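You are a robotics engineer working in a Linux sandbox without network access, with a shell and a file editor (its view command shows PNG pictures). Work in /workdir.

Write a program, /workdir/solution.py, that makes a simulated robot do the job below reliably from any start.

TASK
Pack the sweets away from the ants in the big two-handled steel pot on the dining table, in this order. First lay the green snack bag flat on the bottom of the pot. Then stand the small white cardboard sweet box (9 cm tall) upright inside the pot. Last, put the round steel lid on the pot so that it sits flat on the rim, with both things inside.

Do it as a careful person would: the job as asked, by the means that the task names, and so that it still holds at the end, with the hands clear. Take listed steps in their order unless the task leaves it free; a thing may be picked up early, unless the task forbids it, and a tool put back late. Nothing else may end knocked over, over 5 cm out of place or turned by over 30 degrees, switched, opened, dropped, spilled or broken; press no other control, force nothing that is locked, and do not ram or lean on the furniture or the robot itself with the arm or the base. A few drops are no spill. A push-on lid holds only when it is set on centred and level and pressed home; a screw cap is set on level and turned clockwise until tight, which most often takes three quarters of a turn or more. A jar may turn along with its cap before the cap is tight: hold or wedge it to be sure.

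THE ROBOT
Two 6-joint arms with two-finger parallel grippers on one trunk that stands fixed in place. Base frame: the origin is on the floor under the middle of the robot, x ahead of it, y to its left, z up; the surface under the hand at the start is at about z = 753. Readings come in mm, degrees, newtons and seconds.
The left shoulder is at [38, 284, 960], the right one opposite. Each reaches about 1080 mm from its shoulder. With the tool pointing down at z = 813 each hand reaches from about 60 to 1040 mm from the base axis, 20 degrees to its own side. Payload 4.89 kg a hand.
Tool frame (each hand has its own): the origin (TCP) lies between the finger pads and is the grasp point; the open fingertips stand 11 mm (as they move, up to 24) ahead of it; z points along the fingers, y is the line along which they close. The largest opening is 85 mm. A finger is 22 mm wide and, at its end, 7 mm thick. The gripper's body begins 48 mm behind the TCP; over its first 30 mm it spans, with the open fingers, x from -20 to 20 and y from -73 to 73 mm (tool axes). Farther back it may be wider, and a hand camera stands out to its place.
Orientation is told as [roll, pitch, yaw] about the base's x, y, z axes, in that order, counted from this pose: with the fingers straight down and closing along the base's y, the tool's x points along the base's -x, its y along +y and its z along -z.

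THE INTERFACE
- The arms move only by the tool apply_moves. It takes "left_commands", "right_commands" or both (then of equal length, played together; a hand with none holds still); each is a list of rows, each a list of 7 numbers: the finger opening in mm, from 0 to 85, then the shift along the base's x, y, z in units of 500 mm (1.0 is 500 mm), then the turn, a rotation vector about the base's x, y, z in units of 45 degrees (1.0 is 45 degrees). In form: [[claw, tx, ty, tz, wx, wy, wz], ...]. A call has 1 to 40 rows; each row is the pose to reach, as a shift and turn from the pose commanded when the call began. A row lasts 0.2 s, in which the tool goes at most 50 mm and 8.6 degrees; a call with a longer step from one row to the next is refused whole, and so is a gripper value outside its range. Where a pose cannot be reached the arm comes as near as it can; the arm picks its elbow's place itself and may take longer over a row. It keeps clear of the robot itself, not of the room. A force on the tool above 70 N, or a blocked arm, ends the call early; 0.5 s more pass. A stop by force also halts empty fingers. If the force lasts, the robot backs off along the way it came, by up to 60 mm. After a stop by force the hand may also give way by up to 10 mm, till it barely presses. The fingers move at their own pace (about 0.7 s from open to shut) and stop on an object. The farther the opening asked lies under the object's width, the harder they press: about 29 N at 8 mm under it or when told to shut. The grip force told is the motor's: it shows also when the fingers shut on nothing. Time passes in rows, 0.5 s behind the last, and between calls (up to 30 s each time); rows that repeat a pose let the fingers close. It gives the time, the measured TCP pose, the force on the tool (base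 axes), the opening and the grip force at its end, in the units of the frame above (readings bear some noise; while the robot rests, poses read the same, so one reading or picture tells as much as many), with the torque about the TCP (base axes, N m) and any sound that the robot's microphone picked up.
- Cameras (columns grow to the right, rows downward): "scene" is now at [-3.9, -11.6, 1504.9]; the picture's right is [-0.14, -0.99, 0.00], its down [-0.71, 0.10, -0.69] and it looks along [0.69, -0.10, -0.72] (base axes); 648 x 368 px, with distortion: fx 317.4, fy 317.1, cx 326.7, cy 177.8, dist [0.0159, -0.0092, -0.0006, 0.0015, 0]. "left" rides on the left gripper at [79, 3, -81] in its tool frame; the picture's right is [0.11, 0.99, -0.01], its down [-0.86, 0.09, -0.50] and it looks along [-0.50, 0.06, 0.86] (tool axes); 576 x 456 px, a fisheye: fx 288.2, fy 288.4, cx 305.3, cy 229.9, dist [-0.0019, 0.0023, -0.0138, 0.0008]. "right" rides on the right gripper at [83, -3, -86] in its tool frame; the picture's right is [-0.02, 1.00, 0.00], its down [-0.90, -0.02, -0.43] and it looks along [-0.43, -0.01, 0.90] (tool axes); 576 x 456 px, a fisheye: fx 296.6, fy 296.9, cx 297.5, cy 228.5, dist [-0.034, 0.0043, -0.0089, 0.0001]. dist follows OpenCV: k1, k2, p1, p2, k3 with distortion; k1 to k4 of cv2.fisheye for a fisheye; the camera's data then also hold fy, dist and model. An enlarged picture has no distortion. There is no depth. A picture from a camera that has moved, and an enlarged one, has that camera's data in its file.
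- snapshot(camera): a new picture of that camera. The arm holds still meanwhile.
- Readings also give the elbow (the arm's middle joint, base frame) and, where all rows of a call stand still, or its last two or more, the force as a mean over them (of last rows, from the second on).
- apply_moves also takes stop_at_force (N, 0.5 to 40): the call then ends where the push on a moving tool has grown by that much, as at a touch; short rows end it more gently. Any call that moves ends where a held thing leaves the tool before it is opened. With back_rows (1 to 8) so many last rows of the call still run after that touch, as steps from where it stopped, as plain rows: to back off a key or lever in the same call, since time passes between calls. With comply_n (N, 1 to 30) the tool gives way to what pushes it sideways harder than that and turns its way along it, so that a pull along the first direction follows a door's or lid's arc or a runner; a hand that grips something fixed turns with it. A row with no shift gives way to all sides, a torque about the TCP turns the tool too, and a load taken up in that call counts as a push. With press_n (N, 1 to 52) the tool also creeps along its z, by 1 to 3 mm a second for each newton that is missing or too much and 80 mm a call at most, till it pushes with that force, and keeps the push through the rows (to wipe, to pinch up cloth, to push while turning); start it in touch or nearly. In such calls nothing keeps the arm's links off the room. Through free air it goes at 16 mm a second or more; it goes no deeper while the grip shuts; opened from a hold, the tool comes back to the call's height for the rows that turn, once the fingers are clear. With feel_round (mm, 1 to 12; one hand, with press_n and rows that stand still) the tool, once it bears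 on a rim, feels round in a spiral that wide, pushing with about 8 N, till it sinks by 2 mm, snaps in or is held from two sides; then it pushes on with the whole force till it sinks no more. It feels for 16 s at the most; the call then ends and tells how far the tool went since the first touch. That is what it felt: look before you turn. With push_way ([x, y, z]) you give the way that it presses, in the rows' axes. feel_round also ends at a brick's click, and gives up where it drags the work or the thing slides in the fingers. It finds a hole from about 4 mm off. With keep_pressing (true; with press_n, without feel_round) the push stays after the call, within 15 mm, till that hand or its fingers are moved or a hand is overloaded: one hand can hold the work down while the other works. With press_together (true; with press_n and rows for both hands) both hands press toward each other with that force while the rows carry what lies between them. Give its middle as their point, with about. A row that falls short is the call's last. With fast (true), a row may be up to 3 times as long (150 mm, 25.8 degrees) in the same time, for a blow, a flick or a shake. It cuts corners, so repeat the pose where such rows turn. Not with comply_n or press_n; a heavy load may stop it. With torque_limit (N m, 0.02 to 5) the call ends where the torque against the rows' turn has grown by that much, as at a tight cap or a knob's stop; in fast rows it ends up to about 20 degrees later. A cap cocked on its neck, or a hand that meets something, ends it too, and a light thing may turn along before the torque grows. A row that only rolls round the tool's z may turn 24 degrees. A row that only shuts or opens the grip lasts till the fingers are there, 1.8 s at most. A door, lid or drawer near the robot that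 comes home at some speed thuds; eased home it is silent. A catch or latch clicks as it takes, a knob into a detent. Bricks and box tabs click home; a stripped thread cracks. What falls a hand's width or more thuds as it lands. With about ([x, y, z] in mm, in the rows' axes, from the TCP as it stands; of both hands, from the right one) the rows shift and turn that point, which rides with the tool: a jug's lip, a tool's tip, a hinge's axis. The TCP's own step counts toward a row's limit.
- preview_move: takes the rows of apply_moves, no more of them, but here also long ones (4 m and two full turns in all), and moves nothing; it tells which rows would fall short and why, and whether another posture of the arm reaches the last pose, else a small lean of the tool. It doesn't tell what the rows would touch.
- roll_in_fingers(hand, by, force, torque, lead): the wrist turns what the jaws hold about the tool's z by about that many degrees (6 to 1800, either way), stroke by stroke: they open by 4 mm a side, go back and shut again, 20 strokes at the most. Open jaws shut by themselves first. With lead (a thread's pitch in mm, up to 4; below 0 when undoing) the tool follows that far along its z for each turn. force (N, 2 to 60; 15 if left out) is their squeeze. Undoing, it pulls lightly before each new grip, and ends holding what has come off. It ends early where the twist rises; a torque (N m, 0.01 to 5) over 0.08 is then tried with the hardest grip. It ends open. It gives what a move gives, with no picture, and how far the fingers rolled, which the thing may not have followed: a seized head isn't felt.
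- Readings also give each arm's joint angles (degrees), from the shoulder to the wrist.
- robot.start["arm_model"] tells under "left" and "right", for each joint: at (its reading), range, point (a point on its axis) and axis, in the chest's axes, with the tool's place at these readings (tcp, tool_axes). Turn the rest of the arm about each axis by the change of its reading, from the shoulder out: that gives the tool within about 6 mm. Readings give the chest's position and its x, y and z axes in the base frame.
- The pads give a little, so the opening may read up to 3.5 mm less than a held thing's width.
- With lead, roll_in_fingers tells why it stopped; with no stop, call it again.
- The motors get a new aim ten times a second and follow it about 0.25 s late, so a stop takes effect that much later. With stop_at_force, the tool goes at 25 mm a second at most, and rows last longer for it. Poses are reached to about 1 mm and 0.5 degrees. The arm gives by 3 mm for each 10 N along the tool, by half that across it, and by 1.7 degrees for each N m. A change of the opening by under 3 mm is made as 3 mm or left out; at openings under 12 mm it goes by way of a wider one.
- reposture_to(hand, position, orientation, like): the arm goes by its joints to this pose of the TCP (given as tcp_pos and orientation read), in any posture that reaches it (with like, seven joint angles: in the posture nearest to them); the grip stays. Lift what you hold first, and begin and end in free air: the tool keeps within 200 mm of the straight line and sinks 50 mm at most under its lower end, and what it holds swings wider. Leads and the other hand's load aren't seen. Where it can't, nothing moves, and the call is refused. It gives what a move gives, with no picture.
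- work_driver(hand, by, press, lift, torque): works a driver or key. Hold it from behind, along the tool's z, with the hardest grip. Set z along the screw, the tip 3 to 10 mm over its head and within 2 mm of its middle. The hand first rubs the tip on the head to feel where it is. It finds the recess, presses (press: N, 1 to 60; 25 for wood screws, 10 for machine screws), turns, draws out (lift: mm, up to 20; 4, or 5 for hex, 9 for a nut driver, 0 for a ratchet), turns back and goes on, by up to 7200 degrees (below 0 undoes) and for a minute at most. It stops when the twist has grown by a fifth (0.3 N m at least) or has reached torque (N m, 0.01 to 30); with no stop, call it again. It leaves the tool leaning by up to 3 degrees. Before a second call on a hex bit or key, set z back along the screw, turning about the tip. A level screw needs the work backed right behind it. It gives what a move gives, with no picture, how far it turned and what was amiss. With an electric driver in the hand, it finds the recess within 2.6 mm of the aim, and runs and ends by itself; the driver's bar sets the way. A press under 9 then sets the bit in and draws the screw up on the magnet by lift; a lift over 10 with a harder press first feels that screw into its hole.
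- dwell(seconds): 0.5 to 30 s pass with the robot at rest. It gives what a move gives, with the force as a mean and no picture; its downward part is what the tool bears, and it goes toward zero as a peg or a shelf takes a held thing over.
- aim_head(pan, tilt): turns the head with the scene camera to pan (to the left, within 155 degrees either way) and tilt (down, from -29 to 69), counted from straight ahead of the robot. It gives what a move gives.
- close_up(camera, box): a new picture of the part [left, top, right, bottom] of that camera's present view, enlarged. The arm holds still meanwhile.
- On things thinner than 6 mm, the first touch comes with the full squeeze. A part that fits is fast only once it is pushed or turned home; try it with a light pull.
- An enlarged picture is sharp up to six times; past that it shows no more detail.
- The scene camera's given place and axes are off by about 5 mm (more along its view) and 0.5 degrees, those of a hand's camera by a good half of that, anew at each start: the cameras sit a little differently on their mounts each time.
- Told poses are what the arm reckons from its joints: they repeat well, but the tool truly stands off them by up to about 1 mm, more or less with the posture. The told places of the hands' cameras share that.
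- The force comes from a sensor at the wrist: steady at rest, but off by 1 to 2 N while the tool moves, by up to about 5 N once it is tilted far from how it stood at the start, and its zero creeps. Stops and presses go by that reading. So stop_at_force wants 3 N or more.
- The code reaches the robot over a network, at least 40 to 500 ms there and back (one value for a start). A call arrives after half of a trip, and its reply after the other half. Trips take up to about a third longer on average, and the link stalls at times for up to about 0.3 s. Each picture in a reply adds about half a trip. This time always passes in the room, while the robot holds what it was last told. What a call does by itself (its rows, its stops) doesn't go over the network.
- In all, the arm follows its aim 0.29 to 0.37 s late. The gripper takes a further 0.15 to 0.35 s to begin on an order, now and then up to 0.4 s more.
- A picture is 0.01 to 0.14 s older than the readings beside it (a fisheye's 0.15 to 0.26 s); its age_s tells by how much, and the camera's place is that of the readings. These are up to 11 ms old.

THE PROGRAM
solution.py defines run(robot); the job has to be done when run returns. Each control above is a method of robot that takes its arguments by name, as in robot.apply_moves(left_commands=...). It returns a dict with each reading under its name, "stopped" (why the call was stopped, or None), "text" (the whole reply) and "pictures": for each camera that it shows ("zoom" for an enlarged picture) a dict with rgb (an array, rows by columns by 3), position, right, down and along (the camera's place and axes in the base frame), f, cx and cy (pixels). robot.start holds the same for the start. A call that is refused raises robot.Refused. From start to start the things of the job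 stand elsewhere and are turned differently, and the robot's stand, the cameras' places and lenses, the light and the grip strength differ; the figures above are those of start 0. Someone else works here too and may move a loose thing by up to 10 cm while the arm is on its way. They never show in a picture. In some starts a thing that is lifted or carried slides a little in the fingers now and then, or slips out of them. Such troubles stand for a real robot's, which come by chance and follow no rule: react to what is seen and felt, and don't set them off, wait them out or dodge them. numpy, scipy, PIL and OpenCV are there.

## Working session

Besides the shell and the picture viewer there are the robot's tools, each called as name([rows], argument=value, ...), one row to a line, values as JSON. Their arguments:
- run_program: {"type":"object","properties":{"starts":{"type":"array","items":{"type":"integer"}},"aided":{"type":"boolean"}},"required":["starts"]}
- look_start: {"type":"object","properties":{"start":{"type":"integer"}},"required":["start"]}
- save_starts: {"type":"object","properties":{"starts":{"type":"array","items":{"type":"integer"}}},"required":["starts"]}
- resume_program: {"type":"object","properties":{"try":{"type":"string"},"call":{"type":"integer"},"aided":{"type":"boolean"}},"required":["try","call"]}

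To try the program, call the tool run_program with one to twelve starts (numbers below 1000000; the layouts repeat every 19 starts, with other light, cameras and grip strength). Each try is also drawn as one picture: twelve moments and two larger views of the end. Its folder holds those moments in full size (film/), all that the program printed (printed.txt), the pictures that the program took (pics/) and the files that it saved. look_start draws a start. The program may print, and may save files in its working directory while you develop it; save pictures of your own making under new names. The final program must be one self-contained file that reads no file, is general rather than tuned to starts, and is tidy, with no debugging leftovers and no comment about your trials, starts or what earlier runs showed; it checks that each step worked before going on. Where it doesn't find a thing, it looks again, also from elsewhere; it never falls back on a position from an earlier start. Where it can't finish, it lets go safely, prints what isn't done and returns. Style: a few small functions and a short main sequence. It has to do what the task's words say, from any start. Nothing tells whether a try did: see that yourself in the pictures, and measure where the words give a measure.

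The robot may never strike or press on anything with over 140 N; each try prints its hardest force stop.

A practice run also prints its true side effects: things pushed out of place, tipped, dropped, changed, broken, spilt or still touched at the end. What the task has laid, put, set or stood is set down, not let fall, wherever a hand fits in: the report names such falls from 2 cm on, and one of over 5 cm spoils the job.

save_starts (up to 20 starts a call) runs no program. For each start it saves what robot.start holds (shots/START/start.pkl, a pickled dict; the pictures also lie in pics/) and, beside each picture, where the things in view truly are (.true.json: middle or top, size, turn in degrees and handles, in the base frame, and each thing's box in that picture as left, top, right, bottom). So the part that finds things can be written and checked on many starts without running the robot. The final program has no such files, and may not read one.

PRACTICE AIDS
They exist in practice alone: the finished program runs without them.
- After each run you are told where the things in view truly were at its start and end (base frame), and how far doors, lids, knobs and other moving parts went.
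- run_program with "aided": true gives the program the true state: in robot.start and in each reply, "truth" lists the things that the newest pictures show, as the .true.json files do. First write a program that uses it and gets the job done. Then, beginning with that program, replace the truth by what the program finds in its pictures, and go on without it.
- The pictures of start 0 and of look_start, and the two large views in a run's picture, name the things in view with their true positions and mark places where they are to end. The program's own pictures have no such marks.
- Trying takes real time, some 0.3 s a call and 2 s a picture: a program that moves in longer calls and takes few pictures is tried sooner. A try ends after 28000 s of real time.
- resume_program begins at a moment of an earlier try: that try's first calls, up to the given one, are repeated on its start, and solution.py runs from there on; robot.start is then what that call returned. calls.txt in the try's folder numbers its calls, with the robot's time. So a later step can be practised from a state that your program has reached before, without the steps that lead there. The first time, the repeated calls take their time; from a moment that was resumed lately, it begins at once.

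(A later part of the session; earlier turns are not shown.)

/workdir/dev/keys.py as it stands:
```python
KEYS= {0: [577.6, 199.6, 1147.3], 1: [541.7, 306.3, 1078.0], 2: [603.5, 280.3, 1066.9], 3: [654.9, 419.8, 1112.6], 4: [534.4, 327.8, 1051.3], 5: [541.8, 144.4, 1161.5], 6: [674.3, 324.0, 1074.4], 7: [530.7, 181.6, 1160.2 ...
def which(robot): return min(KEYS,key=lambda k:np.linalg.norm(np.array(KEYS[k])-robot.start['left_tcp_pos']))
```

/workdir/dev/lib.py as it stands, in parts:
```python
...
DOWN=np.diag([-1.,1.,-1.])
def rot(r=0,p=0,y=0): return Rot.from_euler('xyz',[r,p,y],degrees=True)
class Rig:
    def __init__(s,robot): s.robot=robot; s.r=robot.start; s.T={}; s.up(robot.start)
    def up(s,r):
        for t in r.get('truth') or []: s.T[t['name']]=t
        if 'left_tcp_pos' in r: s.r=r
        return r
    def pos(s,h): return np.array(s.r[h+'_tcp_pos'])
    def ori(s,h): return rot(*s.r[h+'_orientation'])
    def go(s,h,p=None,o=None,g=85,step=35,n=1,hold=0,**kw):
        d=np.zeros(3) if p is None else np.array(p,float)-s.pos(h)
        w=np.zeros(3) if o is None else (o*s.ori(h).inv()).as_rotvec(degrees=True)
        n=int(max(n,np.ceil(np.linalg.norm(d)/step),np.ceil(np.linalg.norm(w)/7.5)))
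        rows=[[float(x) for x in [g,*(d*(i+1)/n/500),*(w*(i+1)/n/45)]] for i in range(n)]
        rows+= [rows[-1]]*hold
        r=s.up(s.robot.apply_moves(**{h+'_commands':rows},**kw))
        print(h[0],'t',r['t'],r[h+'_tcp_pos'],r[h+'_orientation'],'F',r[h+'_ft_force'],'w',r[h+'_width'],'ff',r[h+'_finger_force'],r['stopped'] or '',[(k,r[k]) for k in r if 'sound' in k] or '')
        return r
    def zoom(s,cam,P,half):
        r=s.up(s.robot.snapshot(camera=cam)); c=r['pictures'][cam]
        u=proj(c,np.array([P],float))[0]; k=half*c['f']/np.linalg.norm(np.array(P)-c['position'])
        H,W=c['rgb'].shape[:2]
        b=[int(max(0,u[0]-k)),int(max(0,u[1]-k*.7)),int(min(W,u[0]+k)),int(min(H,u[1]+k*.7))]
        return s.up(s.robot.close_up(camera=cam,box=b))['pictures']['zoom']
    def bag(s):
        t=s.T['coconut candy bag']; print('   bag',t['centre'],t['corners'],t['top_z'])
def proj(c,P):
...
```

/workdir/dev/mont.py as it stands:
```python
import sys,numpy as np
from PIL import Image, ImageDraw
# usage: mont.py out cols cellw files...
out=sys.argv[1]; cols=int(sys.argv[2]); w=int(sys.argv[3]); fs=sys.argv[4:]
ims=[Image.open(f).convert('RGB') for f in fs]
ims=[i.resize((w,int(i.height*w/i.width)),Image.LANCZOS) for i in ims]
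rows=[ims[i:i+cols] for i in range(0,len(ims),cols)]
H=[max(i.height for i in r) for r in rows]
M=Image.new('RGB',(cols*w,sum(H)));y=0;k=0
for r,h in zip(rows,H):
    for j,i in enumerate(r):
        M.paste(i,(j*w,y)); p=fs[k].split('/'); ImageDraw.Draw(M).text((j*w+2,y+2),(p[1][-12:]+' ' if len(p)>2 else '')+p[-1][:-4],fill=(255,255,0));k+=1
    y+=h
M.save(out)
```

run_program(starts=[0,1,2,3,4,5], aided=true)

```text
start 0: the program ran to its end; ended at 44 s after 22 calls; force stops 0; side effects: none; picture: runs/004_start0/film.png
truly, at the start (base frame, mm): coconut candy bag middle [526.0, -121.0, 767.0]; sweet box middle [564.0, -243.0, 798.0], turned -96.0 degrees; pot lid middle [572.0, 138.0, 774.0], turned 72.0 degrees; stock pot middle [852.0, -3.0, 828.0], turned 73.0 degrees; vitamin tub middle [742.0, -351.0, 931.0], turned 133.0 degrees; tea box middle [492.0, -390.0, 795.0], turned 57.0 degrees; milk powder tin middle [746.0, -354.0, 831.0], turned 132.0 degrees; small glass middle [483.0, -463.0, 796.0], turned 76.0 degrees; tea glass middle [793.0, -218.0, 808.0], turned 101.0 degrees
truly, at the end (base frame, mm): coconut candy bag middle [544.0, -129.0, 778.0]; sweet box middle [564.0, -243.0, 798.0], turned -96.0 degrees; pot lid middle [572.0, 138.0, 774.0], turned 72.0 degrees; stock pot middle [852.0, -3.0, 828.0], turned 73.0 degrees; tea box middle [492.0, -390.0, 795.0], turned 57.0 degrees; tea glass middle [793.0, -218.0, 808.0], turned 101.0 degrees; milk powder tin middle [746.0, -354.0, 831.0], turned 132.0 degrees; vitamin tub middle [742.0, -351.0, 931.0], turned 133.0 degrees; small glass middle [483.0, -463.0, 796.0], turned 76.0 degrees
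variant (85, 40, 0, 3)
l t 3.4 [526.5, 89.0, 883.1] [0.3, -30.1, -90.3] F [-1.7, 0.9, 0.3] w 85.1 ff 0.1  
r t 6.6 [525.9, -120.9, 913.2] [-0.1, 0.0, 89.3] F [0.4, 0.4, 0.1] w 85.1 ff 0.1  
r t 8.4 [526.2, -121.5, 807.4] [0.2, 0.2, 89.7] F [0.0, 0.1, 0.5] w 85.1 ff 0.1  
r t 11.8 [526.4, -120.2, 769.4] [0.1, -0.4, 89.2] F [-0.1, 0.6, 4.1] w 85.1 ff 0.4  
   bag [526.0, -121.0, 765.0] [[472.0, -55.0, 765.0], [471.0, -187.0, 767.0], [579.0, -188.0, 766.0], [579.0, -55.0, 764.0]] 784.0
r t 17.2 [526.0, -119.9, 782.4] [-0.4, -0.2, 89.1] F [-1.0, 0.1, 8.6] w 41.9 ff 5.4  
   bag [526.0, -122.0, 770.0] [[472.0, -68.0, 754.0], [472.0, -174.0, 777.0], [579.0, -161.0, 799.0], [582.0, -75.0, 757.0]] 799.0
r t 21.0 [525.5, -120.7, 838.6] [-0.2, -0.2, 89.1] F [0.2, 0.1, -0.2] w 40.0 ff 0.0  
   bag [523.0, -122.0, 820.0] [[467.0, -168.0, 827.0], [571.0, -164.0, 854.0], [578.0, -77.0, 811.0], [473.0, -85.0, 794.0]] 854.0
r t 33.1 [525.5, -120.7, 838.6] [-0.2, -0.2, 89.1] F [0.1, 0.1, -0.2] w 40.0 ff 0.1  
   bag [524.0, -122.0, 820.0] [[467.0, -168.0, 827.0], [571.0, -164.0, 854.0], [578.0, -77.0, 811.0], [473.0, -85.0, 794.0]] 854.0
r t 36.1 [526.2, -119.8, 789.1] [-0.2, -0.2, 89.1] F [0.4, 0.1, 3.2] w 40.3 ff 1.9  
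r t 38.4 [526.1, -119.9, 788.8] [-0.1, -0.2, 89.1] F [0.3, 0.5, 0.1] w 85.1 ff 0.0  
r t 39.8 [526.1, -119.9, 862.0] [-0.2, -0.2, 89.1] F [0.0, 0.3, -0.1] w 85.1 ff 0.0  
   bag [544.0, -129.0, 778.0] [[481.0, -91.0, 768.0], [505.0, -189.0, 773.0], [607.0, -160.0, 794.0], [588.0, -81.0, 758.0]] 807.0

start 1: the program ran to its end; ended at 51 s after 22 calls; force stops 0; side effects: snack bag is still touched; picture: runs/004_start1/film.png
truly, at the start (base frame, mm): coconut candy bag middle [521.0, -56.0, 770.0]; sweet box middle [508.0, -229.0, 798.0], turned 106.0 degrees; pot lid middle [558.0, 191.0, 778.0], turned 83.0 degrees; stock pot middle [827.0, 100.0, 831.0], turned 105.0 degrees; vitamin tub middle [672.0, -245.0, 933.0], turned 105.0 degrees; milk powder tin middle [673.0, -250.0, 835.0], turned 105.0 degrees; tea box middle [507.0, -334.0, 796.0], turned 103.0 degrees; small glass middle [565.0, -402.0, 799.0], turned 53.0 degrees; tea glass middle [760.0, -123.0, 811.0], turned 82.0 degrees
truly, at the end (base frame, mm): coconut candy bag middle [496.0, -60.0, 855.0]; sweet box middle [508.0, -229.0, 798.0], turned 106.0 degrees; pot lid middle [558.0, 191.0, 778.0], turned 83.0 degrees; stock pot middle [827.0, 100.0, 831.0], turned 105.0 degrees; milk powder tin middle [673.0, -250.0, 835.0], turned 105.0 degrees; vitamin tub middle [672.0, -245.0, 933.0], turned 105.0 degrees; tea glass middle [760.0, -123.0, 811.0], turned 82.0 degrees; tea box middle [507.0, -334.0, 796.0], turned 103.0 degrees; small glass middle [565.0, -402.0, 799.0], turned 53.0 degrees
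variant (85, 20, 0, 3)
l t 3.5 [520.2, 154.0, 885.5] [0.2, -30.0, -90.1] F [-0.4, 1.8, 2.3] w 85.2 ff 0.1  
r t 7.2 [520.9, -56.4, 916.1] [-0.2, 0.2, 96.0] F [0.8, 0.1, -0.5] w 85.2 ff 0.0  
r t 9.3 [520.9, -55.5, 810.7] [0.1, -0.1, 95.5] F [1.3, 0.0, 0.0] w 85.2 ff 0.1  
r t 13.0 [521.2, -56.1, 772.3] [0.1, -0.1, 96.0] F [0.6, -0.4, 4.7] w 85.2 ff 0.4  
   bag [521.0, -56.0, 769.0] [[461.0, 4.0, 769.0], [474.0, -127.0, 769.0], [581.0, -117.0, 769.0], [567.0, 15.0, 769.0]] 787.0
r t 19.6 [522.8, -55.6, 788.7] [0.1, -0.1, 96.0] F [2.3, 1.1, 13.5] w 22.3 ff 11.3  
   bag [516.0, -57.0, 778.0] [[481.0, -24.0, 779.0], [488.0, -97.0, 778.0], [574.0, -98.0, 781.0], [563.0, -2.0, 776.0]] 813.0
r t 24.2 [521.2, -56.1, 842.6] [0.2, 0.0, 96.0] F [0.1, 0.0, -0.6] w 20.8 ff 3.4  
   bag [520.0, -56.0, 823.0] [[463.0, -21.0, 834.0], [473.0, -101.0, 835.0], [576.0, -81.0, 838.0], [569.0, -19.0, 838.0]] 861.0
r t 37.5 [521.2, -56.1, 842.6] [0.2, 0.0, 96.0] F [0.2, -0.2, -0.7] w 20.8 ff 3.2  
   bag [520.0, -56.0, 823.0] [[463.0, -22.0, 834.0], [473.0, -101.0, 835.0], [576.0, -81.0, 838.0], [569.0, -19.0, 837.0]] 861.0
r t 40.9 [523.2, -55.0, 798.0] [0.1, -0.1, 96.0] F [0.8, 0.1, 6.8] w 22.0 ff 7.4  
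r t 44.5 [523.6, -54.9, 800.0] [0.4, 0.0, 96.0] F [0.0, -0.6, -0.2] w 85.2 ff 0.0  
r t 45.9 [521.2, -56.8, 863.4] [0.1, -0.1, 96.0] F [-0.1, -0.2, -0.4] w 85.2 ff 0.1  
   bag [496.0, -60.0, 855.0] [[445.0, -22.0, 885.0], [453.0, -107.0, 885.0], [555.0, -104.0, 854.0], [544.0, -5.0, 852.0]] 885.0

start 2: the program ran to its end; ended at 38 s after 22 calls; force stops 0; side effects: none; picture: runs/004_start2/film.png
truly, at the start (base frame, mm): coconut candy bag middle [518.0, -111.0, 760.0]; sweet box middle [598.0, -200.0, 791.0], turned 27.0 degrees; pot lid middle [542.0, 142.0, 768.0], turned 111.0 degrees; stock pot middle [826.0, 51.0, 821.0], turned 108.0 degrees; vitamin tub middle [741.0, -358.0, 922.0], turned 49.0 degrees; tea box middle [497.0, -385.0, 789.0], turned 78.0 degrees; tea glass middle [726.0, -195.0, 801.0], turned 108.0 degrees; milk powder tin middle [738.0, -362.0, 824.0], turned 48.0 degrees; small glass middle [502.0, -455.0, 789.0], turned 81.0 degrees
truly, at the end (base frame, mm): coconut candy bag middle [506.0, -107.0, 763.0]; sweet box middle [598.0, -200.0, 791.0], turned 27.0 degrees; pot lid middle [542.0, 142.0, 768.0], turned 111.0 degrees; stock pot middle [826.0, 51.0, 821.0], turned 108.0 degrees; tea glass middle [726.0, -195.0, 801.0], turned 108.0 degrees; tea box middle [497.0, -385.0, 789.0], turned 78.0 degrees; milk powder tin middle [738.0, -362.0, 824.0], turned 48.0 degrees; vitamin tub middle [741.0, -358.0, 922.0], turned 49.0 degrees; small glass middle [502.0, -455.0, 789.0], turned 81.0 degrees; omelette plate middle [889.0, -293.0, 760.0], turned 92.0 degrees
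variant (85, 60, 0, 0)
l t 3.3 [517.8, 98.8, 875.5] [-0.3, -30.0, -89.8] F [0.5, -0.4, -0.9] w 85.2 ff 0.0  
r t 6.6 [517.8, -110.7, 905.5] [-0.2, 0.0, 94.2] F [-0.4, -0.1, 0.1] w 85.2 ff 0.1  
r t 8.1 [518.2, -111.6, 801.6] [0.2, 0.0, 94.0] F [0.3, -0.6, 0.4] w 85.2 ff 0.1  
r t 11.6 [518.4, -110.4, 760.4] [0.0, -0.1, 94.5] F [0.2, -0.3, 8.4] w 86.4 ff 2.6  
   bag [518.0, -111.0, 759.0] [[459.0, -50.0, 760.0], [469.0, -179.0, 761.0], [577.0, -171.0, 759.0], [566.0, -41.0, 758.0]] 778.0
r t 15.2 [519.5, -109.8, 769.1] [-0.3, -0.2, 94.6] F [0.5, 0.5, 9.6] w 59.2 ff 7.3  
   bag [517.0, -112.0, 761.0] [[455.0, -61.0, 755.0], [467.0, -174.0, 768.0], [577.0, -166.0, 762.0], [564.0, -46.0, 754.0]] 785.0
r t 17.2 [517.4, -110.6, 799.0] [-0.2, -0.2, 94.6] F [-0.6, 0.0, -0.9] w 57.2 ff 0.1 stopped in row 6 (right hand): the held thing left the tool; the commanded pose is now the measured one 
   bag [511.0, -111.0, 764.0] [[444.0, -77.0, 770.0], [468.0, -178.0, 766.0], [576.0, -165.0, 750.0], [542.0, -31.0, 759.0]] 788.0
r t 29.0 [517.5, -110.6, 799.0] [-0.1, -0.2, 94.6] F [-0.2, 0.0, -0.6] w 60.0 ff 0.0  
   bag [511.0, -111.0, 764.0] [[444.0, -77.0, 770.0], [468.0, -178.0, 766.0], [576.0, -165.0, 750.0], [542.0, -31.0, 759.0]] 788.0
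r t 30.9 [519.7, -110.3, 775.8] [-0.1, -0.1, 94.6] F [-0.2, 0.2, 2.0] w 60.0 ff 0.5  
r t 32.8 [519.8, -110.4, 775.2] [-0.1, -0.2, 94.6] F [0.0, 0.2, 0.2] w 85.2 ff 0.1  
r t 34.1 [519.3, -109.3, 849.1] [-0.1, -0.2, 94.6] F [-0.1, 0.3, -0.5] w 85.2 ff 0.1  
   bag [506.0, -107.0, 763.0] [[437.0, -74.0, 769.0], [467.0, -179.0, 768.0], [573.0, -159.0, 749.0], [535.0, -26.0, 764.0]] 787.0

start 3: the program ran to its end; ended at 49 s after 22 calls; force stops 0; side effects: none; picture: runs/004_start3/film.png
truly, at the start (base frame, mm): coconut candy bag middle [479.0, -9.0, 770.0]; stock pot top [781.0, 158.0, 761.0], turned 99.0 degrees; sweet box middle [458.0, -116.0, 799.0], turned 163.0 degrees; pot lid middle [507.0, 264.0, 778.0], turned 95.0 degrees; stock pot middle [781.0, 158.0, 831.0], turned 99.0 degrees; vitamin tub middle [638.0, -179.0, 928.0], turned 145.0 degrees; milk powder tin middle [642.0, -182.0, 833.0], turned 144.0 degrees; tea box middle [471.0, -284.0, 796.0], turned 112.0 degrees; tea glass middle [739.0, -69.0, 811.0], turned 82.0 degrees; small glass middle [477.0, -353.0, 799.0], turned 83.0 degrees
truly, at the end (base frame, mm): coconut candy bag middle [462.0, -12.0, 773.0]; sweet box middle [458.0, -116.0, 799.0], turned 163.0 degrees; pot lid middle [507.0, 264.0, 778.0], turned 95.0 degrees; stock pot middle [781.0, 158.0, 831.0], turned 99.0 degrees; milk powder tin middle [642.0, -182.0, 833.0], turned 144.0 degrees; vitamin tub middle [638.0, -179.0, 928.0], turned 145.0 degrees; tea glass middle [739.0, -69.0, 811.0], turned 82.0 degrees; tea box middle [471.0, -284.0, 796.0], turned 112.0 degrees; small glass middle [477.0, -353.0, 799.0], turned 83.0 degrees
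variant (85, 45, 7, 2)
l t 3.6 [478.8, 201.0, 885.7] [0.2, -30.0, -90.3] F [-0.5, -1.2, 0.3] w 85.0 ff 0.1  
r t 7.3 [485.8, -8.1, 916.3] [-0.2, 0.1, 96.5] F [-0.2, 0.1, 0.3] w 85.0 ff 0.0  
r t 9.4 [486.6, -7.9, 810.9] [0.0, 0.1, 96.4] F [0.0, -0.1, 0.5] w 85.0 ff 0.1  
r t 13.0 [486.3, -8.0, 770.5] [0.2, -0.4, 95.8] F [0.4, 0.5, 3.2] w 85.0 ff 0.4  
   bag [475.0, -9.0, 773.0] [[417.0, 53.0, 759.0], [431.0, -81.0, 759.0], [534.0, -68.0, 787.0], [521.0, 61.0, 787.0]] 800.0
r t 18.8 [486.3, -8.5, 782.0] [0.3, -0.5, 95.8] F [-0.7, 0.9, 5.7] w 43.3 ff 2.6  
   bag [486.0, -7.0, 779.0] [[432.0, 50.0, 757.0], [448.0, -77.0, 757.0], [543.0, -44.0, 799.0], [535.0, 49.0, 793.0]] 818.0
r t 22.8 [485.6, -8.7, 830.8] [0.1, -0.5, 95.8] F [0.1, 0.4, -0.1] w 45.2 ff 0.1 stopped in row 9 (right hand): the held thing left the tool; the commanded pose is now the measured one 
   bag [475.0, -10.0, 778.0] [[419.0, 51.0, 761.0], [437.0, -84.0, 761.0], [538.0, -49.0, 789.0], [526.0, 50.0, 786.0]] 815.0
r t 36.2 [485.6, -8.7, 830.6] [0.1, -0.5, 95.8] F [-0.1, 0.3, -0.2] w 45.2 ff 0.0  
   bag [475.0, -10.0, 778.0] [[419.0, 51.0, 761.0], [437.0, -84.0, 761.0], [538.0, -49.0, 789.0], [526.0, 50.0, 786.0]] 815.0
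r t 39.8 [486.5, -8.4, 788.9] [0.2, -0.5, 95.8] F [-0.5, 0.2, 2.4] w 45.6 ff 0.9  
r t 42.2 [486.6, -8.4, 788.2] [0.2, -0.5, 95.8] F [-0.5, 0.3, 0.5] w 85.0 ff 0.0  
r t 43.9 [485.5, -8.6, 862.6] [0.2, -0.5, 95.8] F [-0.4, 0.1, -0.3] w 85.0 ff 0.1  
   bag [462.0, -12.0, 773.0] [[405.0, 51.0, 759.0], [418.0, -87.0, 765.0], [524.0, -60.0, 781.0], [511.0, 54.0, 786.0]] 801.0

start 4: the program ran to its end; ended at 45 s after 22 calls; force stops 0; side effects: none; picture: runs/004_start4/film.png
truly, at the start (base frame, mm): coconut candy bag middle [577.0, -40.0, 757.0]; sweet box middle [564.0, -182.0, 785.0], turned 115.0 degrees; pot lid middle [587.0, 220.0, 765.0], turned 94.0 degrees; stock pot middle [871.0, 129.0, 818.0], turned 104.0 degrees; vitamin tub middle [722.0, -255.0, 918.0], turned 85.0 degrees; milk powder tin middle [722.0, -260.0, 820.0], turned 85.0 degrees; tea box middle [570.0, -316.0, 783.0], turned 104.0 degrees; small glass middle [578.0, -384.0, 786.0], turned 84.0 degrees; tea glass middle [873.0, -109.0, 798.0], turned 108.0 degrees
truly, at the end (base frame, mm): coconut candy bag middle [578.0, -41.0, 768.0]; sweet box middle [564.0, -182.0, 785.0], turned 115.0 degrees; pot lid middle [587.0, 220.0, 765.0], turned 94.0 degrees; stock pot middle [871.0, 129.0, 818.0], turned 104.0 degrees; vitamin tub middle [722.0, -255.0, 918.0], turned 85.0 degrees; milk powder tin middle [722.0, -260.0, 820.0], turned 85.0 degrees; tea box middle [570.0, -316.0, 783.0], turned 104.0 degrees; tea glass middle [873.0, -109.0, 798.0], turned 108.0 degrees; small glass middle [578.0, -384.0, 786.0], turned 84.0 degrees
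variant (50, 0, 0, 14)
l t 3.4 [576.7, 170.2, 873.4] [0.0, -30.1, -90.1] F [1.6, 1.2, -1.9] w 85.2 ff 0.1  
r t 6.7 [576.9, -39.6, 903.1] [0.3, 0.1, 96.8] F [-0.5, -0.1, 0.3] w 50.0 ff 0.0  
r t 8.5 [577.0, -40.7, 798.2] [-0.2, -0.3, 96.7] F [-0.3, -0.2, 0.8] w 50.0 ff 0.1  
r t 10.9 [577.3, -39.7, 778.0] [0.0, 0.3, 96.7] F [0.0, -0.2, 2.5] w 50.4 ff 0.1  
   bag [576.0, -40.0, 756.0] [[517.0, 20.0, 754.0], [532.0, -112.0, 754.0], [636.0, -100.0, 758.0], [620.0, 31.0, 758.0]] 774.0
r t 17.6 [577.9, -38.8, 787.3] [-0.3, 0.2, 96.6] F [-0.1, -0.1, 15.7] w 1.6 ff 35.6  
   bag [578.0, -40.0, 765.0] [[518.0, 1.0, 777.0], [534.0, -97.0, 783.0], [637.0, -83.0, 773.0], [625.0, 18.0, 772.0]] 792.0
r t 21.3 [576.7, -39.4, 840.6] [0.0, 0.3, 96.7] F [0.1, 0.1, 0.0] w 1.6 ff 35.9  
   bag [576.0, -42.0, 808.0] [[523.0, -17.0, 833.0], [543.0, -96.0, 837.0], [636.0, -68.0, 801.0], [615.0, 9.0, 792.0]] 844.0
r t 33.2 [576.7, -39.4, 840.6] [0.0, 0.3, 96.7] F [0.1, 0.3, 0.0] w 1.6 ff 36.1  
   bag [578.0, -41.0, 807.0] [[522.0, -13.0, 821.0], [530.0, -81.0, 824.0], [632.0, -74.0, 805.0], [622.0, 6.0, 801.0]] 845.0
r t 36.0 [578.1, -38.9, 796.0] [-0.1, 0.3, 96.7] F [-0.4, 0.1, 6.2] w 1.6 ff 35.9  
r t 39.3 [578.1, -39.0, 796.0] [-0.1, 0.3, 96.7] F [0.0, -0.3, 0.9] w 84.8 ff 0.0  
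r t 40.7 [578.4, -38.9, 864.8] [-0.2, 0.3, 96.7] F [-0.4, 0.0, 0.3] w 84.8 ff 0.2  
   bag [578.0, -41.0, 768.0] [[521.0, -2.0, 786.0], [532.0, -92.0, 787.0], [621.0, -85.0, 764.0], [622.0, 10.0, 757.0]] 801.0

start 5: the program ran to its end; ended at 44 s after 22 calls; force stops 0; side effects: snack bag is still touched; picture: runs/004_start5/film.png
truly, at the start (base frame, mm): coconut candy bag middle [566.0, -221.0, 767.0]; sweet box middle [581.0, -338.0, 796.0], turned -152.0 degrees; pot lid middle [634.0, 24.0, 775.0], turned 87.0 degrees; stock pot middle [889.0, -115.0, 828.0], turned 94.0 degrees; vitamin tub middle [747.0, -453.0, 933.0], turned 46.0 degrees; tea box middle [499.0, -487.0, 794.0], turned 76.0 degrees
truly, at the end (base frame, mm): coconut candy bag middle [535.0, -216.0, 844.0]; sweet box middle [581.0, -338.0, 796.0], turned -152.0 degrees; pot lid middle [634.0, 24.0, 775.0], turned 87.0 degrees; stock pot middle [889.0, -115.0, 828.0], turned 94.0 degrees; tea box middle [499.0, -487.0, 794.0], turned 76.0 degrees; milk powder tin middle [743.0, -456.0, 832.0], turned 46.0 degrees; vitamin tub middle [747.0, -453.0, 933.0], turned 46.0 degrees; tea glass middle [852.0, -345.0, 808.0], turned 63.0 degrees; small glass middle [494.0, -558.0, 796.0], turned 71.0 degrees
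variant (85, 0, 0, 3)
l t 3.3 [565.8, -11.6, 883.2] [0.1, -29.8, -90.1] F [-1.4, -0.9, 0.4] w 85.2 ff 0.0  
r t 6.4 [565.6, -220.9, 913.0] [0.0, 0.2, 84.9] F [0.8, -0.6, 0.0] w 85.2 ff 0.1  
r t 8.1 [566.8, -221.1, 807.9] [0.0, 0.1, 84.8] F [0.1, 0.4, 0.0] w 85.2 ff 0.0  
r t 11.4 [566.2, -221.0, 768.7] [-0.2, -0.4, 84.3] F [-0.3, 0.0, 4.8] w 85.2 ff 0.8  
   bag [566.0, -221.0, 766.0] [[518.0, -151.0, 765.0], [506.0, -281.0, 767.0], [613.0, -291.0, 766.0], [625.0, -160.0, 766.0]] 784.0
r t 17.4 [569.0, -220.8, 790.0] [-0.5, -0.2, 84.4] F [4.7, 0.2, 23.2] w 7.2 ff 24.5  
   bag [558.0, -222.0, 777.0] [[525.0, -188.0, 779.0], [532.0, -258.0, 784.0], [604.0, -276.0, 780.0], [601.0, -168.0, 754.0]] 812.0
r t 21.0 [565.4, -221.1, 839.7] [-0.1, -0.1, 84.5] F [-0.4, -0.7, -1.2] w 2.4 ff 42.2  
   bag [555.0, -222.0, 819.0] [[520.0, -193.0, 821.0], [539.0, -264.0, 841.0], [603.0, -268.0, 821.0], [596.0, -174.0, 795.0]] 861.0
r t 32.6 [565.4, -221.1, 839.7] [-0.1, -0.1, 84.4] F [0.3, -0.8, -1.3] w 2.0 ff 43.2  
   bag [557.0, -222.0, 818.0] [[521.0, -195.0, 817.0], [522.0, -252.0, 833.0], [608.0, -259.0, 824.0], [598.0, -174.0, 797.0]] 860.0
r t 35.3 [571.0, -220.8, 800.4] [-0.3, -0.1, 84.4] F [1.5, 0.2, 8.9] w 2.0 ff 42.7  
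r t 38.8 [571.3, -220.5, 802.6] [-0.1, 0.0, 84.4] F [0.6, -0.3, 0.3] w 85.2 ff 0.2  
r t 39.9 [566.9, -221.3, 863.5] [0.0, -0.2, 84.4] F [0.8, 0.0, -0.3] w 85.2 ff 0.0  
   bag [535.0, -216.0, 844.0] [[490.0, -181.0, 858.0], [496.0, -245.0, 867.0], [562.0, -281.0, 856.0], [591.0, -174.0, 818.0]] 878.0
```

```bash
cd /workdir; python3 dev/mont.py dev/v.png 4 270 runs/004_start{0,1,2,4}/pics/*zoom.png
```

```text
(no output)
```

View /workdir/dev/v.png

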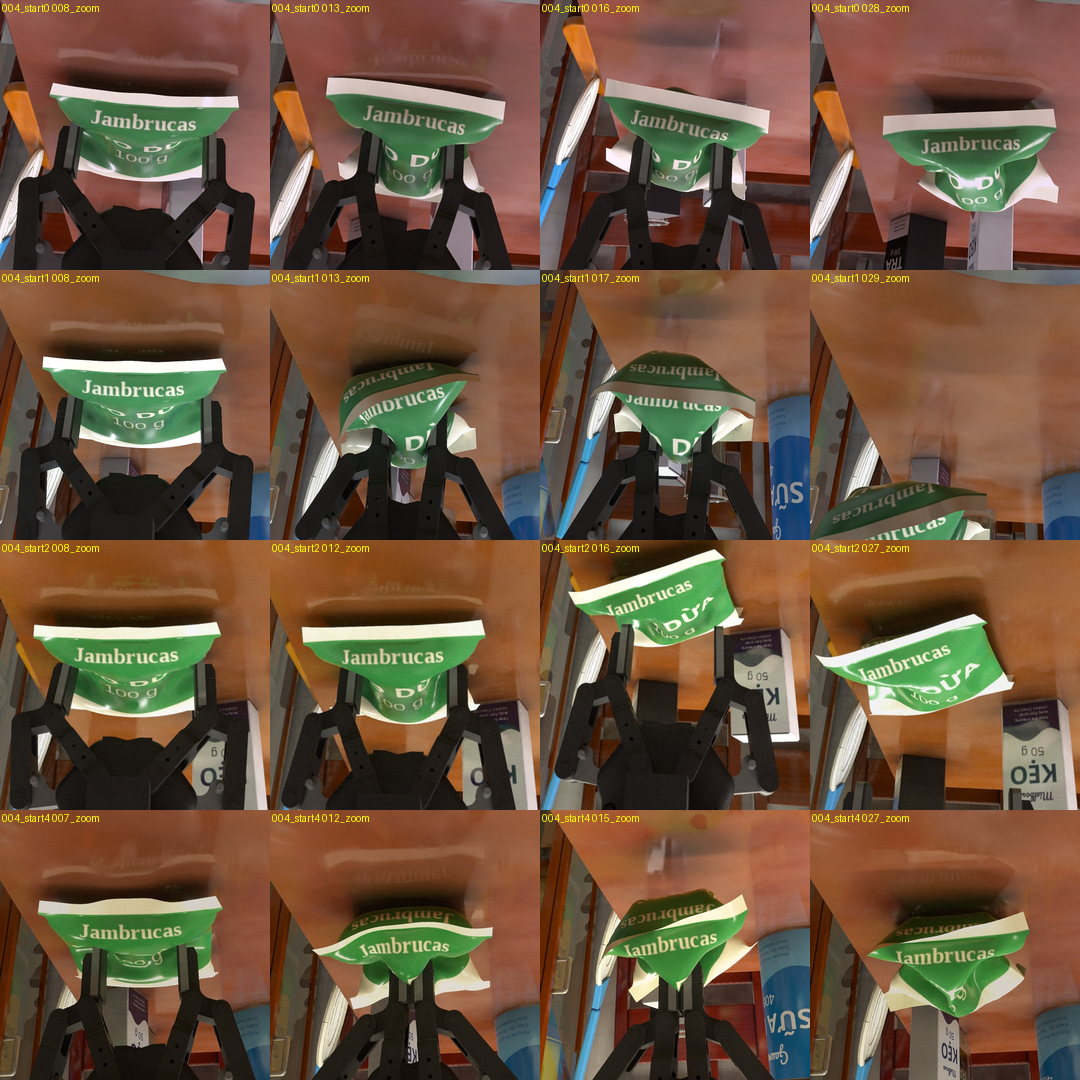

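```bash
cd /workdir && python3 - <<'E'
s=open('dev/lib.py').read()
s=s.replace("        print(h[0],'t'","        if s.verbose or r['stopped']: print(h[0],'t'").replace("class Rig:\n","class Rig:\n    verbose=False\n")
s=s.replace("print('   bag',t['centre'],t['corners'],t['top_z'])","print('   bag',str([t['centre'],t['corners'],t['top_z']]).replace('.0','').replace(' ',''),s.r['left_width'],s.r['left_finger_force'],s.r['left_ft_force'])")
open('dev/lib.py','w').write(s)
E
cat > dev/e3.py <<'E'
def tip(w): return float(np.sqrt(57.5**2-(w/2-5.5)**2)-33.1)
def run(robot):
    R=Rig(robot); k=which(robot)
    V={0:(45,30,4,0),1:(30,36,4,0),2:(45,30,12,6)}[k]
    th,w0,push,rise=V; print('variant',V)
    t=R.T['coconut candy bag']; b=np.array(t['centre']); C=np.array(t['corners']); z0=R.T['stock pot']['foot_top_z'][0]
    E=(C[0]+C[3])/2; u=E-b; u[2]=0; u/=np.linalg.norm(u); a=np.degrees(np.arctan2(u[1],u[0]))-90; Z=np.array([0,0,1.]); E[2]=z0
    def pose(P,th,w):
        o=rot(-th,0,a); return P-tip(w)*o.apply([0,0,-1])-w/2*o.apply([0,1,0]),o
    def path(L,hold=1):
        p0,o0=R.pos('left'),R.ori('left'); rows=[]
        for P,t_,w in L:
            p,o=pose(P,t_,w); rows.append([float(x) for x in [w,*((p-p0)/500),*((o*o0.inv()).as_rotvec(degrees=True)/45)]])
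        r=R.up(robot.apply_moves(left_commands=rows+rows[-1:]*hold)); 
        if r['stopped']: print(r['stopped'])
    R.go('right',[b[0]-150,b[1]-20,z0+200],rot(0,-50,0))
    R.go('right',[b[0]-150,b[1]-20,z0+90],rot(0,-50,0))
    s,c=np.sin(np.radians(th)),np.cos(np.radians(th)); h=2+7*s
    R.go('left',*pose(E+10*u+100*Z,th,w0),g=w0)
    R.go('left',*pose(E+10*u+h*Z,th,w0),g=w0,step=12,hold=1)
    P=E-((16-h)*s/c+push)*u+h*Z
    R.go('left',*pose(P,th,w0),g=w0,step=4,hold=1); R.zoom('right',b+20*u,100); R.bag()
    path([(P+rise*Z*(1-w/w0),th,w) for w in np.linspace(w0,0,6)[1:]],3); R.zoom('right',b+20*u,100); R.bag()
    R.go('left',*pose(P+100*Z,th,0),g=0,step=10,hold=1); R.zoom('right',b+20*u+40*Z,110); R.bag()
    R.go('left',*pose(P+160*Z-70*u,0,0),g=0,step=10,hold=1); R.zoom('right',b+80*Z,130); R.bag()
    F=E-130*u+12*Z
    path([(F+125*(np.cos(q)*u+np.sin(q)*Z),5,0) for q in np.radians(np.linspace(70,12,20))]); R.zoom('right',b+20*u,100); R.bag()
    R.go('left',g=25,hold=2); R.zoom('right',b+20*u,100); R.bag()
    R.go('left',R.pos('left')+60*Z,g=25,step=10); R.zoom('right',b+20*u,100); R.bag()
    R.go('left',g=0,hold=2);R.zoom('left',b+20*u,100); R.bag()
E
cat dev/lib.py dev/keys.py dev/e3.py > solution.py
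```

```text
(no output)
```

run_program(starts=[0,1,2], aided=true)

```text
start 0: the program ran to its end; ended at 35 s after 28 calls; force stops 0; side effects: none; picture: runs/005_start0/film.png
truly, at the start (base frame, mm): coconut candy bag middle [526.0, -121.0, 767.0]; sweet box middle [564.0, -243.0, 798.0], turned -96.0 degrees; pot lid middle [572.0, 138.0, 774.0], turned 72.0 degrees; stock pot middle [852.0, -3.0, 828.0], turned 73.0 degrees; vitamin tub middle [742.0, -351.0, 931.0], turned 133.0 degrees; tea box middle [492.0, -390.0, 795.0], turned 57.0 degrees; milk powder tin middle [746.0, -354.0, 831.0], turned 132.0 degrees; small glass middle [483.0, -463.0, 796.0], turned 76.0 degrees; tea glass middle [793.0, -218.0, 808.0], turned 101.0 degrees
truly, at the end (base frame, mm): coconut candy bag middle [518.0, -112.0, 768.0]; sweet box middle [564.0, -243.0, 798.0], turned -96.0 degrees; pot lid middle [572.0, 138.0, 774.0], turned 72.0 degrees; stock pot middle [852.0, -3.0, 828.0], turned 73.0 degrees; tea box middle [492.0, -390.0, 795.0], turned 57.0 degrees; tea glass middle [793.0, -218.0, 808.0], turned 101.0 degrees; small glass middle [483.0, -463.0, 796.0], turned 76.0 degrees; vitamin tub middle [742.0, -351.0, 931.0], turned 133.0 degrees; milk powder tin middle [746.0, -354.0, 831.0], turned 132.0 degrees
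variant (45, 30, 4, 0)
   bag [[525,-123,767],[[469,-57,773],[472,-192,766],[582,-189,766],[578,-54,773]],781] 30.1 0.0 [-1.9, 1.6, 0.3]
   bag [[527,-120,770],[[470,-56,762],[476,-189,784],[585,-183,784],[577,-51,765]],788] 0.3 27.2 [-2.6, 1.7, 0.7]
   bag [[522,-99,816],[[468,-56,869],[467,-142,765],[576,-141,763],[578,-60,870]],871] 0.3 27.1 [-3.3, 0.3, 0.1]
   bag [[524,-139,866],[[468,-135,932],[471,-145,797],[580,-144,799],[578,-137,922]],934] 0.3 26.7 [-0.5, -0.4, -0.1]
   bag [[517,-112,774],[[456,-169,755],[564,-182,756],[579,-62,803],[476,-43,799]],806] 0.3 27.3 [-0.5, -0.1, 0.7]
   bag [[518,-112,768],[[457,-174,767],[566,-183,771],[578,-52,779],[474,-39,771]],785] 25.3 0.1 [-0.8, 0.2, 0.6]
   bag [[518,-112,768],[[457,-174,767],[566,-183,771],[578,-52,779],[475,-39,771]],785] 25.3 0.0 [-0.4, 0.4, -0.1]
   bag [[518,-112,768],[[457,-174,767],[566,-183,771],[578,-52,779],[475,-39,771]],785] 0.0 20.7 [-0.2, 0.0, 0.4]

start 1: the program ran to its end; ended at 43 s after 28 calls; force stops 0; side effects: none; picture: runs/005_start1/film.png
truly, at the start (base frame, mm): coconut candy bag middle [521.0, -56.0, 770.0]; sweet box middle [508.0, -229.0, 798.0], turned 106.0 degrees; pot lid middle [558.0, 191.0, 778.0], turned 83.0 degrees; stock pot middle [827.0, 100.0, 831.0], turned 105.0 degrees; vitamin tub middle [672.0, -245.0, 933.0], turned 105.0 degrees; milk powder tin middle [673.0, -250.0, 835.0], turned 105.0 degrees; tea box middle [507.0, -334.0, 796.0], turned 103.0 degrees; small glass middle [565.0, -402.0, 799.0], turned 53.0 degrees; tea glass middle [760.0, -123.0, 811.0], turned 82.0 degrees
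truly, at the end (base frame, mm): coconut candy bag middle [517.0, -68.0, 770.0]; sweet box middle [508.0, -229.0, 798.0], turned 106.0 degrees; pot lid middle [558.0, 191.0, 778.0], turned 83.0 degrees; stock pot middle [827.0, 100.0, 831.0], turned 105.0 degrees; tea glass middle [760.0, -123.0, 811.0], turned 82.0 degrees; tea box middle [507.0, -334.0, 796.0], turned 103.0 degrees; vitamin tub middle [672.0, -245.0, 933.0], turned 105.0 degrees; milk powder tin middle [673.0, -250.0, 835.0], turned 105.0 degrees; small glass middle [565.0, -402.0, 799.0], turned 53.0 degrees
variant (30, 36, 4, 0)
   bag [[522,-61,770],[[460,0,771],[475,-134,774],[583,-123,774],[569,12,771]],784] 36.0 0.0 [-0.4, 1.5, 2.1]
   bag [[517,-66,772],[[465,-134,786],[574,-130,786],[568,4,762],[459,-1,762]],788] 0.0 26.8 [-0.2, 0.8, 2.6]
   bag [[517,-68,770],[[458,-4,772],[466,-139,773],[575,-133,773],[567,3,772]],784] 0.0 26.5 [0.2, 1.5, 2.0]
   bag [[517,-68,770],[[458,-4,772],[466,-139,773],[575,-133,773],[567,3,772]],784] 0.0 26.3 [0.2, 0.2, 0.3]
   bag [[517,-68,770],[[458,-4,772],[466,-139,773],[575,-133,773],[567,3,772]],784] 0.0 26.6 [-0.7, 0.0, 1.1]
   bag [[517,-68,770],[[458,-4,772],[466,-139,773],[575,-133,773],[567,3,772]],784] 24.8 0.0 [-0.7, 0.3, 0.8]
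   bag [[517,-68,770],[[458,-4,772],[466,-139,773],[575,-133,773],[567,3,772]],784] 24.8 0.1 [-0.6, 0.5, 0.3]
   bag [[517,-68,770],[[458,-4,772],[466,-139,773],[575,-133,773],[567,3,772]],784] 0.0 27.1 [-0.4, 0.5, 0.2]

start 2: the program ran to its end; ended at 34 s after 28 calls; force stops 0; side effects: none; picture: runs/005_start2/film.png
truly, at the start (base frame, mm): coconut candy bag middle [518.0, -111.0, 760.0]; sweet box middle [598.0, -200.0, 791.0], turned 27.0 degrees; pot lid middle [542.0, 142.0, 768.0], turned 111.0 degrees; stock pot middle [826.0, 51.0, 821.0], turned 108.0 degrees; vitamin tub middle [741.0, -358.0, 922.0], turned 49.0 degrees; tea box middle [497.0, -385.0, 789.0], turned 78.0 degrees; tea glass middle [726.0, -195.0, 801.0], turned 108.0 degrees; milk powder tin middle [738.0, -362.0, 824.0], turned 48.0 degrees; small glass middle [502.0, -455.0, 789.0], turned 81.0 degrees
truly, at the end (base frame, mm): coconut candy bag middle [506.0, -95.0, 762.0]; sweet box middle [598.0, -200.0, 791.0], turned 27.0 degrees; pot lid middle [542.0, 142.0, 768.0], turned 111.0 degrees; stock pot middle [826.0, 51.0, 821.0], turned 108.0 degrees; tea glass middle [726.0, -195.0, 801.0], turned 108.0 degrees; tea box middle [497.0, -385.0, 789.0], turned 78.0 degrees; small glass middle [502.0, -455.0, 789.0], turned 81.0 degrees; milk powder tin middle [738.0, -362.0, 824.0], turned 48.0 degrees; vitamin tub middle [741.0, -358.0, 922.0], turned 49.0 degrees
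variant (45, 30, 12, 6)
   bag [[518,-116,761],[[457,-55,770],[470,-189,758],[579,-178,758],[566,-44,770]],776] 30.0 0.0 [0.8, -0.8, -1.3]
   bag [[518,-113,764],[[460,-51,759],[469,-183,778],[578,-174,779],[565,-42,759]],782] 0.4 30.2 [1.2, -1.2, -1.1]
   bag [[510,-101,819],[[451,-138,768],[554,-170,789],[568,-62,871],[466,-38,855]],871] 0.4 29.6 [1.0, -0.9, -1.9]
   bag [[511,-140,863],[[445,-138,808],[548,-169,790],[577,-143,920],[471,-118,915]],937] 0.4 30.2 [0.2, 0.1, -0.3]
   bag [[508,-91,767],[[441,-143,751],[548,-165,748],[571,-41,793],[472,-22,798]],799] 0.4 29.9 [0.6, -0.4, 0.4]
   bag [[506,-95,762],[[439,-149,759],[546,-172,760],[571,-39,772],[470,-19,775]],782] 24.4 0.0 [0.6, -0.2, 0.6]
   bag [[506,-95,762],[[439,-149,759],[546,-172,760],[571,-39,772],[470,-19,775]],782] 24.4 0.1 [0.0, -0.5, 0.2]
   bag [[506,-95,762],[[439,-149,759],[546,-172,760],[571,-39,772],[470,-19,775]],782] 0.0 24.2 [0.2, -0.6, -0.1]
```

```bash
cd /workdir; python3 dev/mont.py dev/v.png 4 280 runs/005_start{0,2}/pics/*zoom.png
```

```text
(no output)
```

View /workdir/dev/v.png

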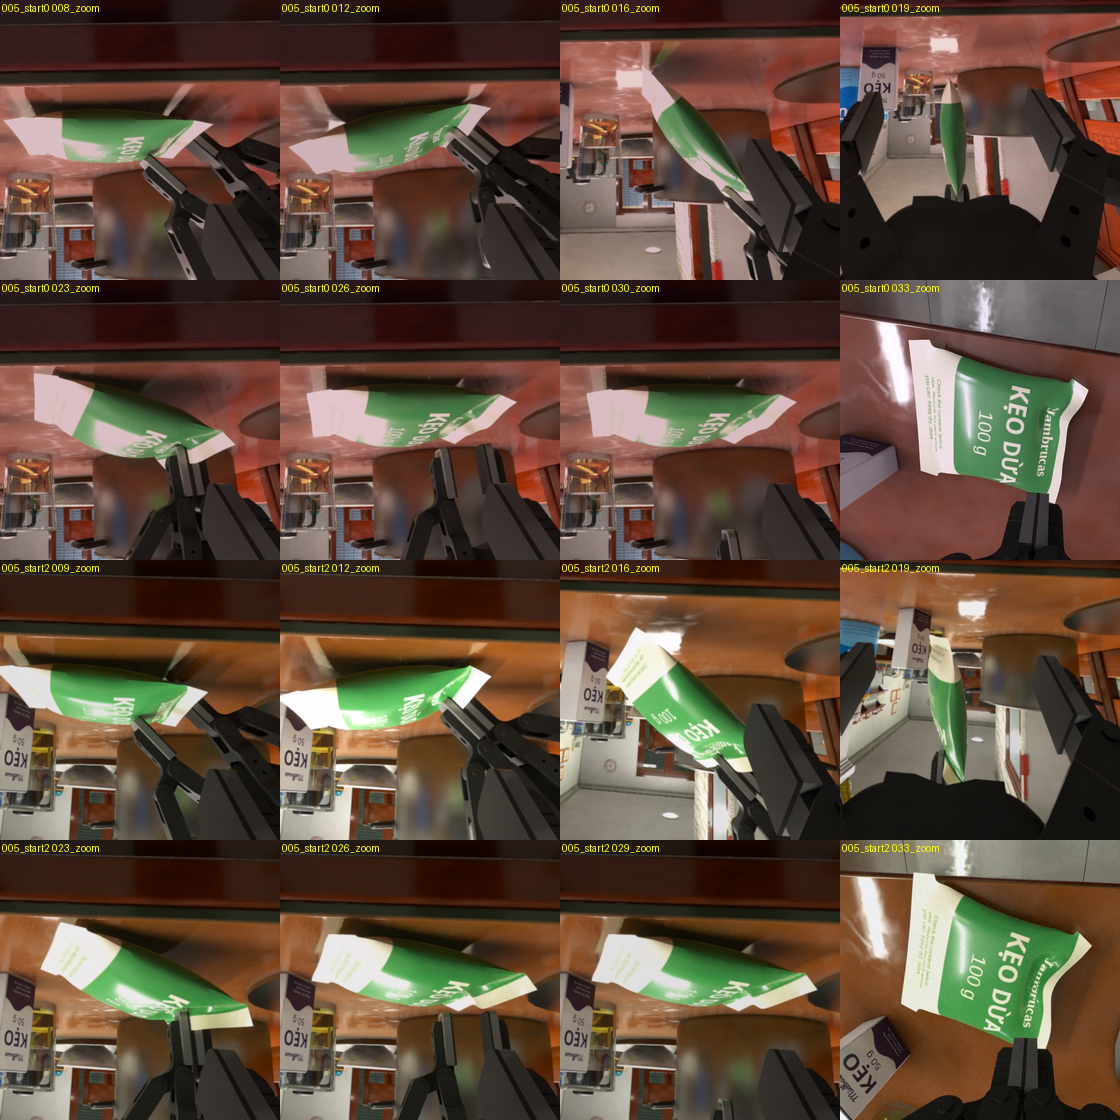

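```bash
cd /workdir && cat > dev/e4.py <<'E'
import pickle
def run(robot):
    R=Rig(robot); out=[]
    R.up(robot.aim_head(pan=0,tilt=35))
    def shot(h,cam='scene'):
        p=R.pos(h)-90*R.ori(h).apply([0,0,-1]); z=R.zoom(cam,p,230); out.append((z,R.pos(h),R.ori(h).as_matrix()@DOWN))
    R.go('left',[450,0,1080],rot(0,35,0)*rot(0,0,90),g=0); shot('left')
    R.go('left',[450,0,1080],rot(0,35,0),g=0); shot('left')
    R.go('left',[450,0,1080],rot(0,35,0),g=55,hold=3); shot('left')
    R.go('left',[570,300,1100],rot(0,0,0),g=85)
    R.go('right',[450,0,1080],rot(0,35,0)*rot(0,0,90),g=85); shot('right')
    R.go('right',[500,-250,1080],rot(0,0,0),g=85)
    pickle.dump(out,open('hand.pkl','wb'))
    R.verbose=True
    k=np.array(R.T['pot lid']['handles'][0])
    R.go('left',k+[0,0,100],rot(0,0,0),g=60)
    R.go('right',[k[0]-30,k[1]-200,900],rot(0,-50,90),g=85)
    R.go('right',[k[0]-30,k[1]-160,875],rot(0,-55,90),g=85); R.zoom('right',k,130)
    R.go('left',k+[0,0,14],rot(0,0,0),g=60,step=15)
    R.go('left',g=0,hold=3); R.zoom('right',k,60)
    R.go('left',k+[0,0,110],g=0,step=10,hold=3); R.zoom('right',k+[0,0,70],150); R.zoom('right',k+[0,-110,65],30)
    R.go('left',k+[0,0,14],g=0,step=10,hold=1)
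    R.go('left',g=60,hold=3)
    R.go('left',k+[0,0,110],g=60)
E
cat dev/lib.py dev/e4.py > solution.py
```

```text
(no output)
```

run_program(starts=[0], aided=true)

```text
start 0: the program ran to its end; ended at 45 s after 32 calls; force stops 0; side effects: none; picture: runs/006_start0/film.png
truly, at the start (base frame, mm): coconut candy bag middle [526.0, -121.0, 767.0]; sweet box middle [564.0, -243.0, 798.0], turned -96.0 degrees; pot lid middle [572.0, 138.0, 774.0], turned 72.0 degrees; stock pot middle [852.0, -3.0, 828.0], turned 73.0 degrees; vitamin tub middle [742.0, -351.0, 931.0], turned 133.0 degrees; tea box middle [492.0, -390.0, 795.0], turned 57.0 degrees; milk powder tin middle [746.0, -354.0, 831.0], turned 132.0 degrees; small glass middle [483.0, -463.0, 796.0], turned 76.0 degrees; tea glass middle [793.0, -218.0, 808.0], turned 101.0 degrees
truly, at the end (base frame, mm): coconut candy bag middle [526.0, -121.0, 767.0]; sweet box middle [564.0, -243.0, 798.0], turned -96.0 degrees; pot lid middle [599.0, 113.0, 774.0], turned 72.0 degrees; stock pot middle [852.0, -3.0, 828.0], turned 73.0 degrees; tea glass middle [793.0, -218.0, 808.0], turned 101.0 degrees; tea box middle [492.0, -390.0, 795.0], turned 57.0 degrees; vitamin tub middle [742.0, -351.0, 931.0], turned 133.0 degrees; milk powder tin middle [746.0, -354.0, 831.0], turned 132.0 degrees
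l t 23.2 [571.9, 138.4, 889.6] [-0.2, 0.0, -0.3] F [-0.1, -0.2, 0.3] w 60.2 ff 0.0  
r t 26.8 [542.8, -62.2, 900.6] [0.1, -50.3, 89.9] F [-0.4, 0.9, 0.5] w 85.1 ff 0.0  
r t 28.1 [541.2, -21.8, 875.2] [0.2, -54.5, 89.8] F [-0.1, 0.8, 0.0] w 85.1 ff 0.0  
l t 30.5 [571.7, 138.4, 803.9] [0.3, 0.1, 0.2] F [-0.4, -0.4, 0.7] w 60.2 ff 0.1  
l t 32.9 [571.7, 137.9, 804.3] [0.3, 0.1, 0.2] F [-0.8, 0.3, 0.9] w 0.0 ff 21.6  
l t 36.8 [572.1, 138.2, 899.8] [0.3, 0.1, 0.2] F [-0.1, 0.1, -0.2] w 0.0 ff 20.8  
l t 40.6 [572.0, 137.7, 803.9] [0.3, 0.1, 0.2] F [0.2, -0.3, 1.0] w 0.0 ff 21.2  
l t 43.0 [572.0, 137.8, 804.0] [0.3, 0.1, 0.2] F [-0.2, -0.5, 1.2] w 60.8 ff 0.1  
l t 44.5 [572.1, 137.9, 899.9] [0.3, 0.0, 0.2] F [-0.9, -0.2, -0.3] w 60.8 ff 0.0
```

```bash
cd /workdir && cat > dev/grid.py <<'E'
import pickle,glob,numpy as np,cv2
exec(open('dev/lib.py').read())
out=pickle.load(open(glob.glob('runs/006_start0/**/hand.pkl',recursive=True)[0],'rb'))
ims=[]
for i,(z,p,M) in enumerate(out):
    ax=0 if i in(0,3) else 1
    a,b=np.meshgrid(np.arange(-90,140,.66),np.arange(-190,40,.66))
    P=p+a.reshape(-1,1)*M[:,ax]+b.reshape(-1,1)*M[:,2]
    u=proj(z,P).reshape(*a.shape,2).astype('f4')
    im=cv2.remap(z['rgb'],u[...,0],u[...,1],cv2.INTER_LINEAR); im=(255*(im/255.)**.55).astype('u1')
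    for v in range(-80,140,20):
        x=int((v+90)/.66); cv2.putText(im,str(v),(x-8,10),0,.3,(255,255,0),1)
        for w in range(-180,40,20):
            y=int((w+190)/.66); cv2.circle(im,(x,y),1,(0,255,0),-1); cv2.putText(im,str(w),(0,y),0,.3,(255,255,0),1)
    ims.append(im)
cv2.imwrite('dev/v.png',np.hstack(ims)[...,::-1])
E
python3 dev/grid.py; python3 dev/mont.py dev/v2.png 2 300 $(ls runs/006_start0/pics/*zoom.png | sed -n 5,6p)
```

```text
(no output)
```

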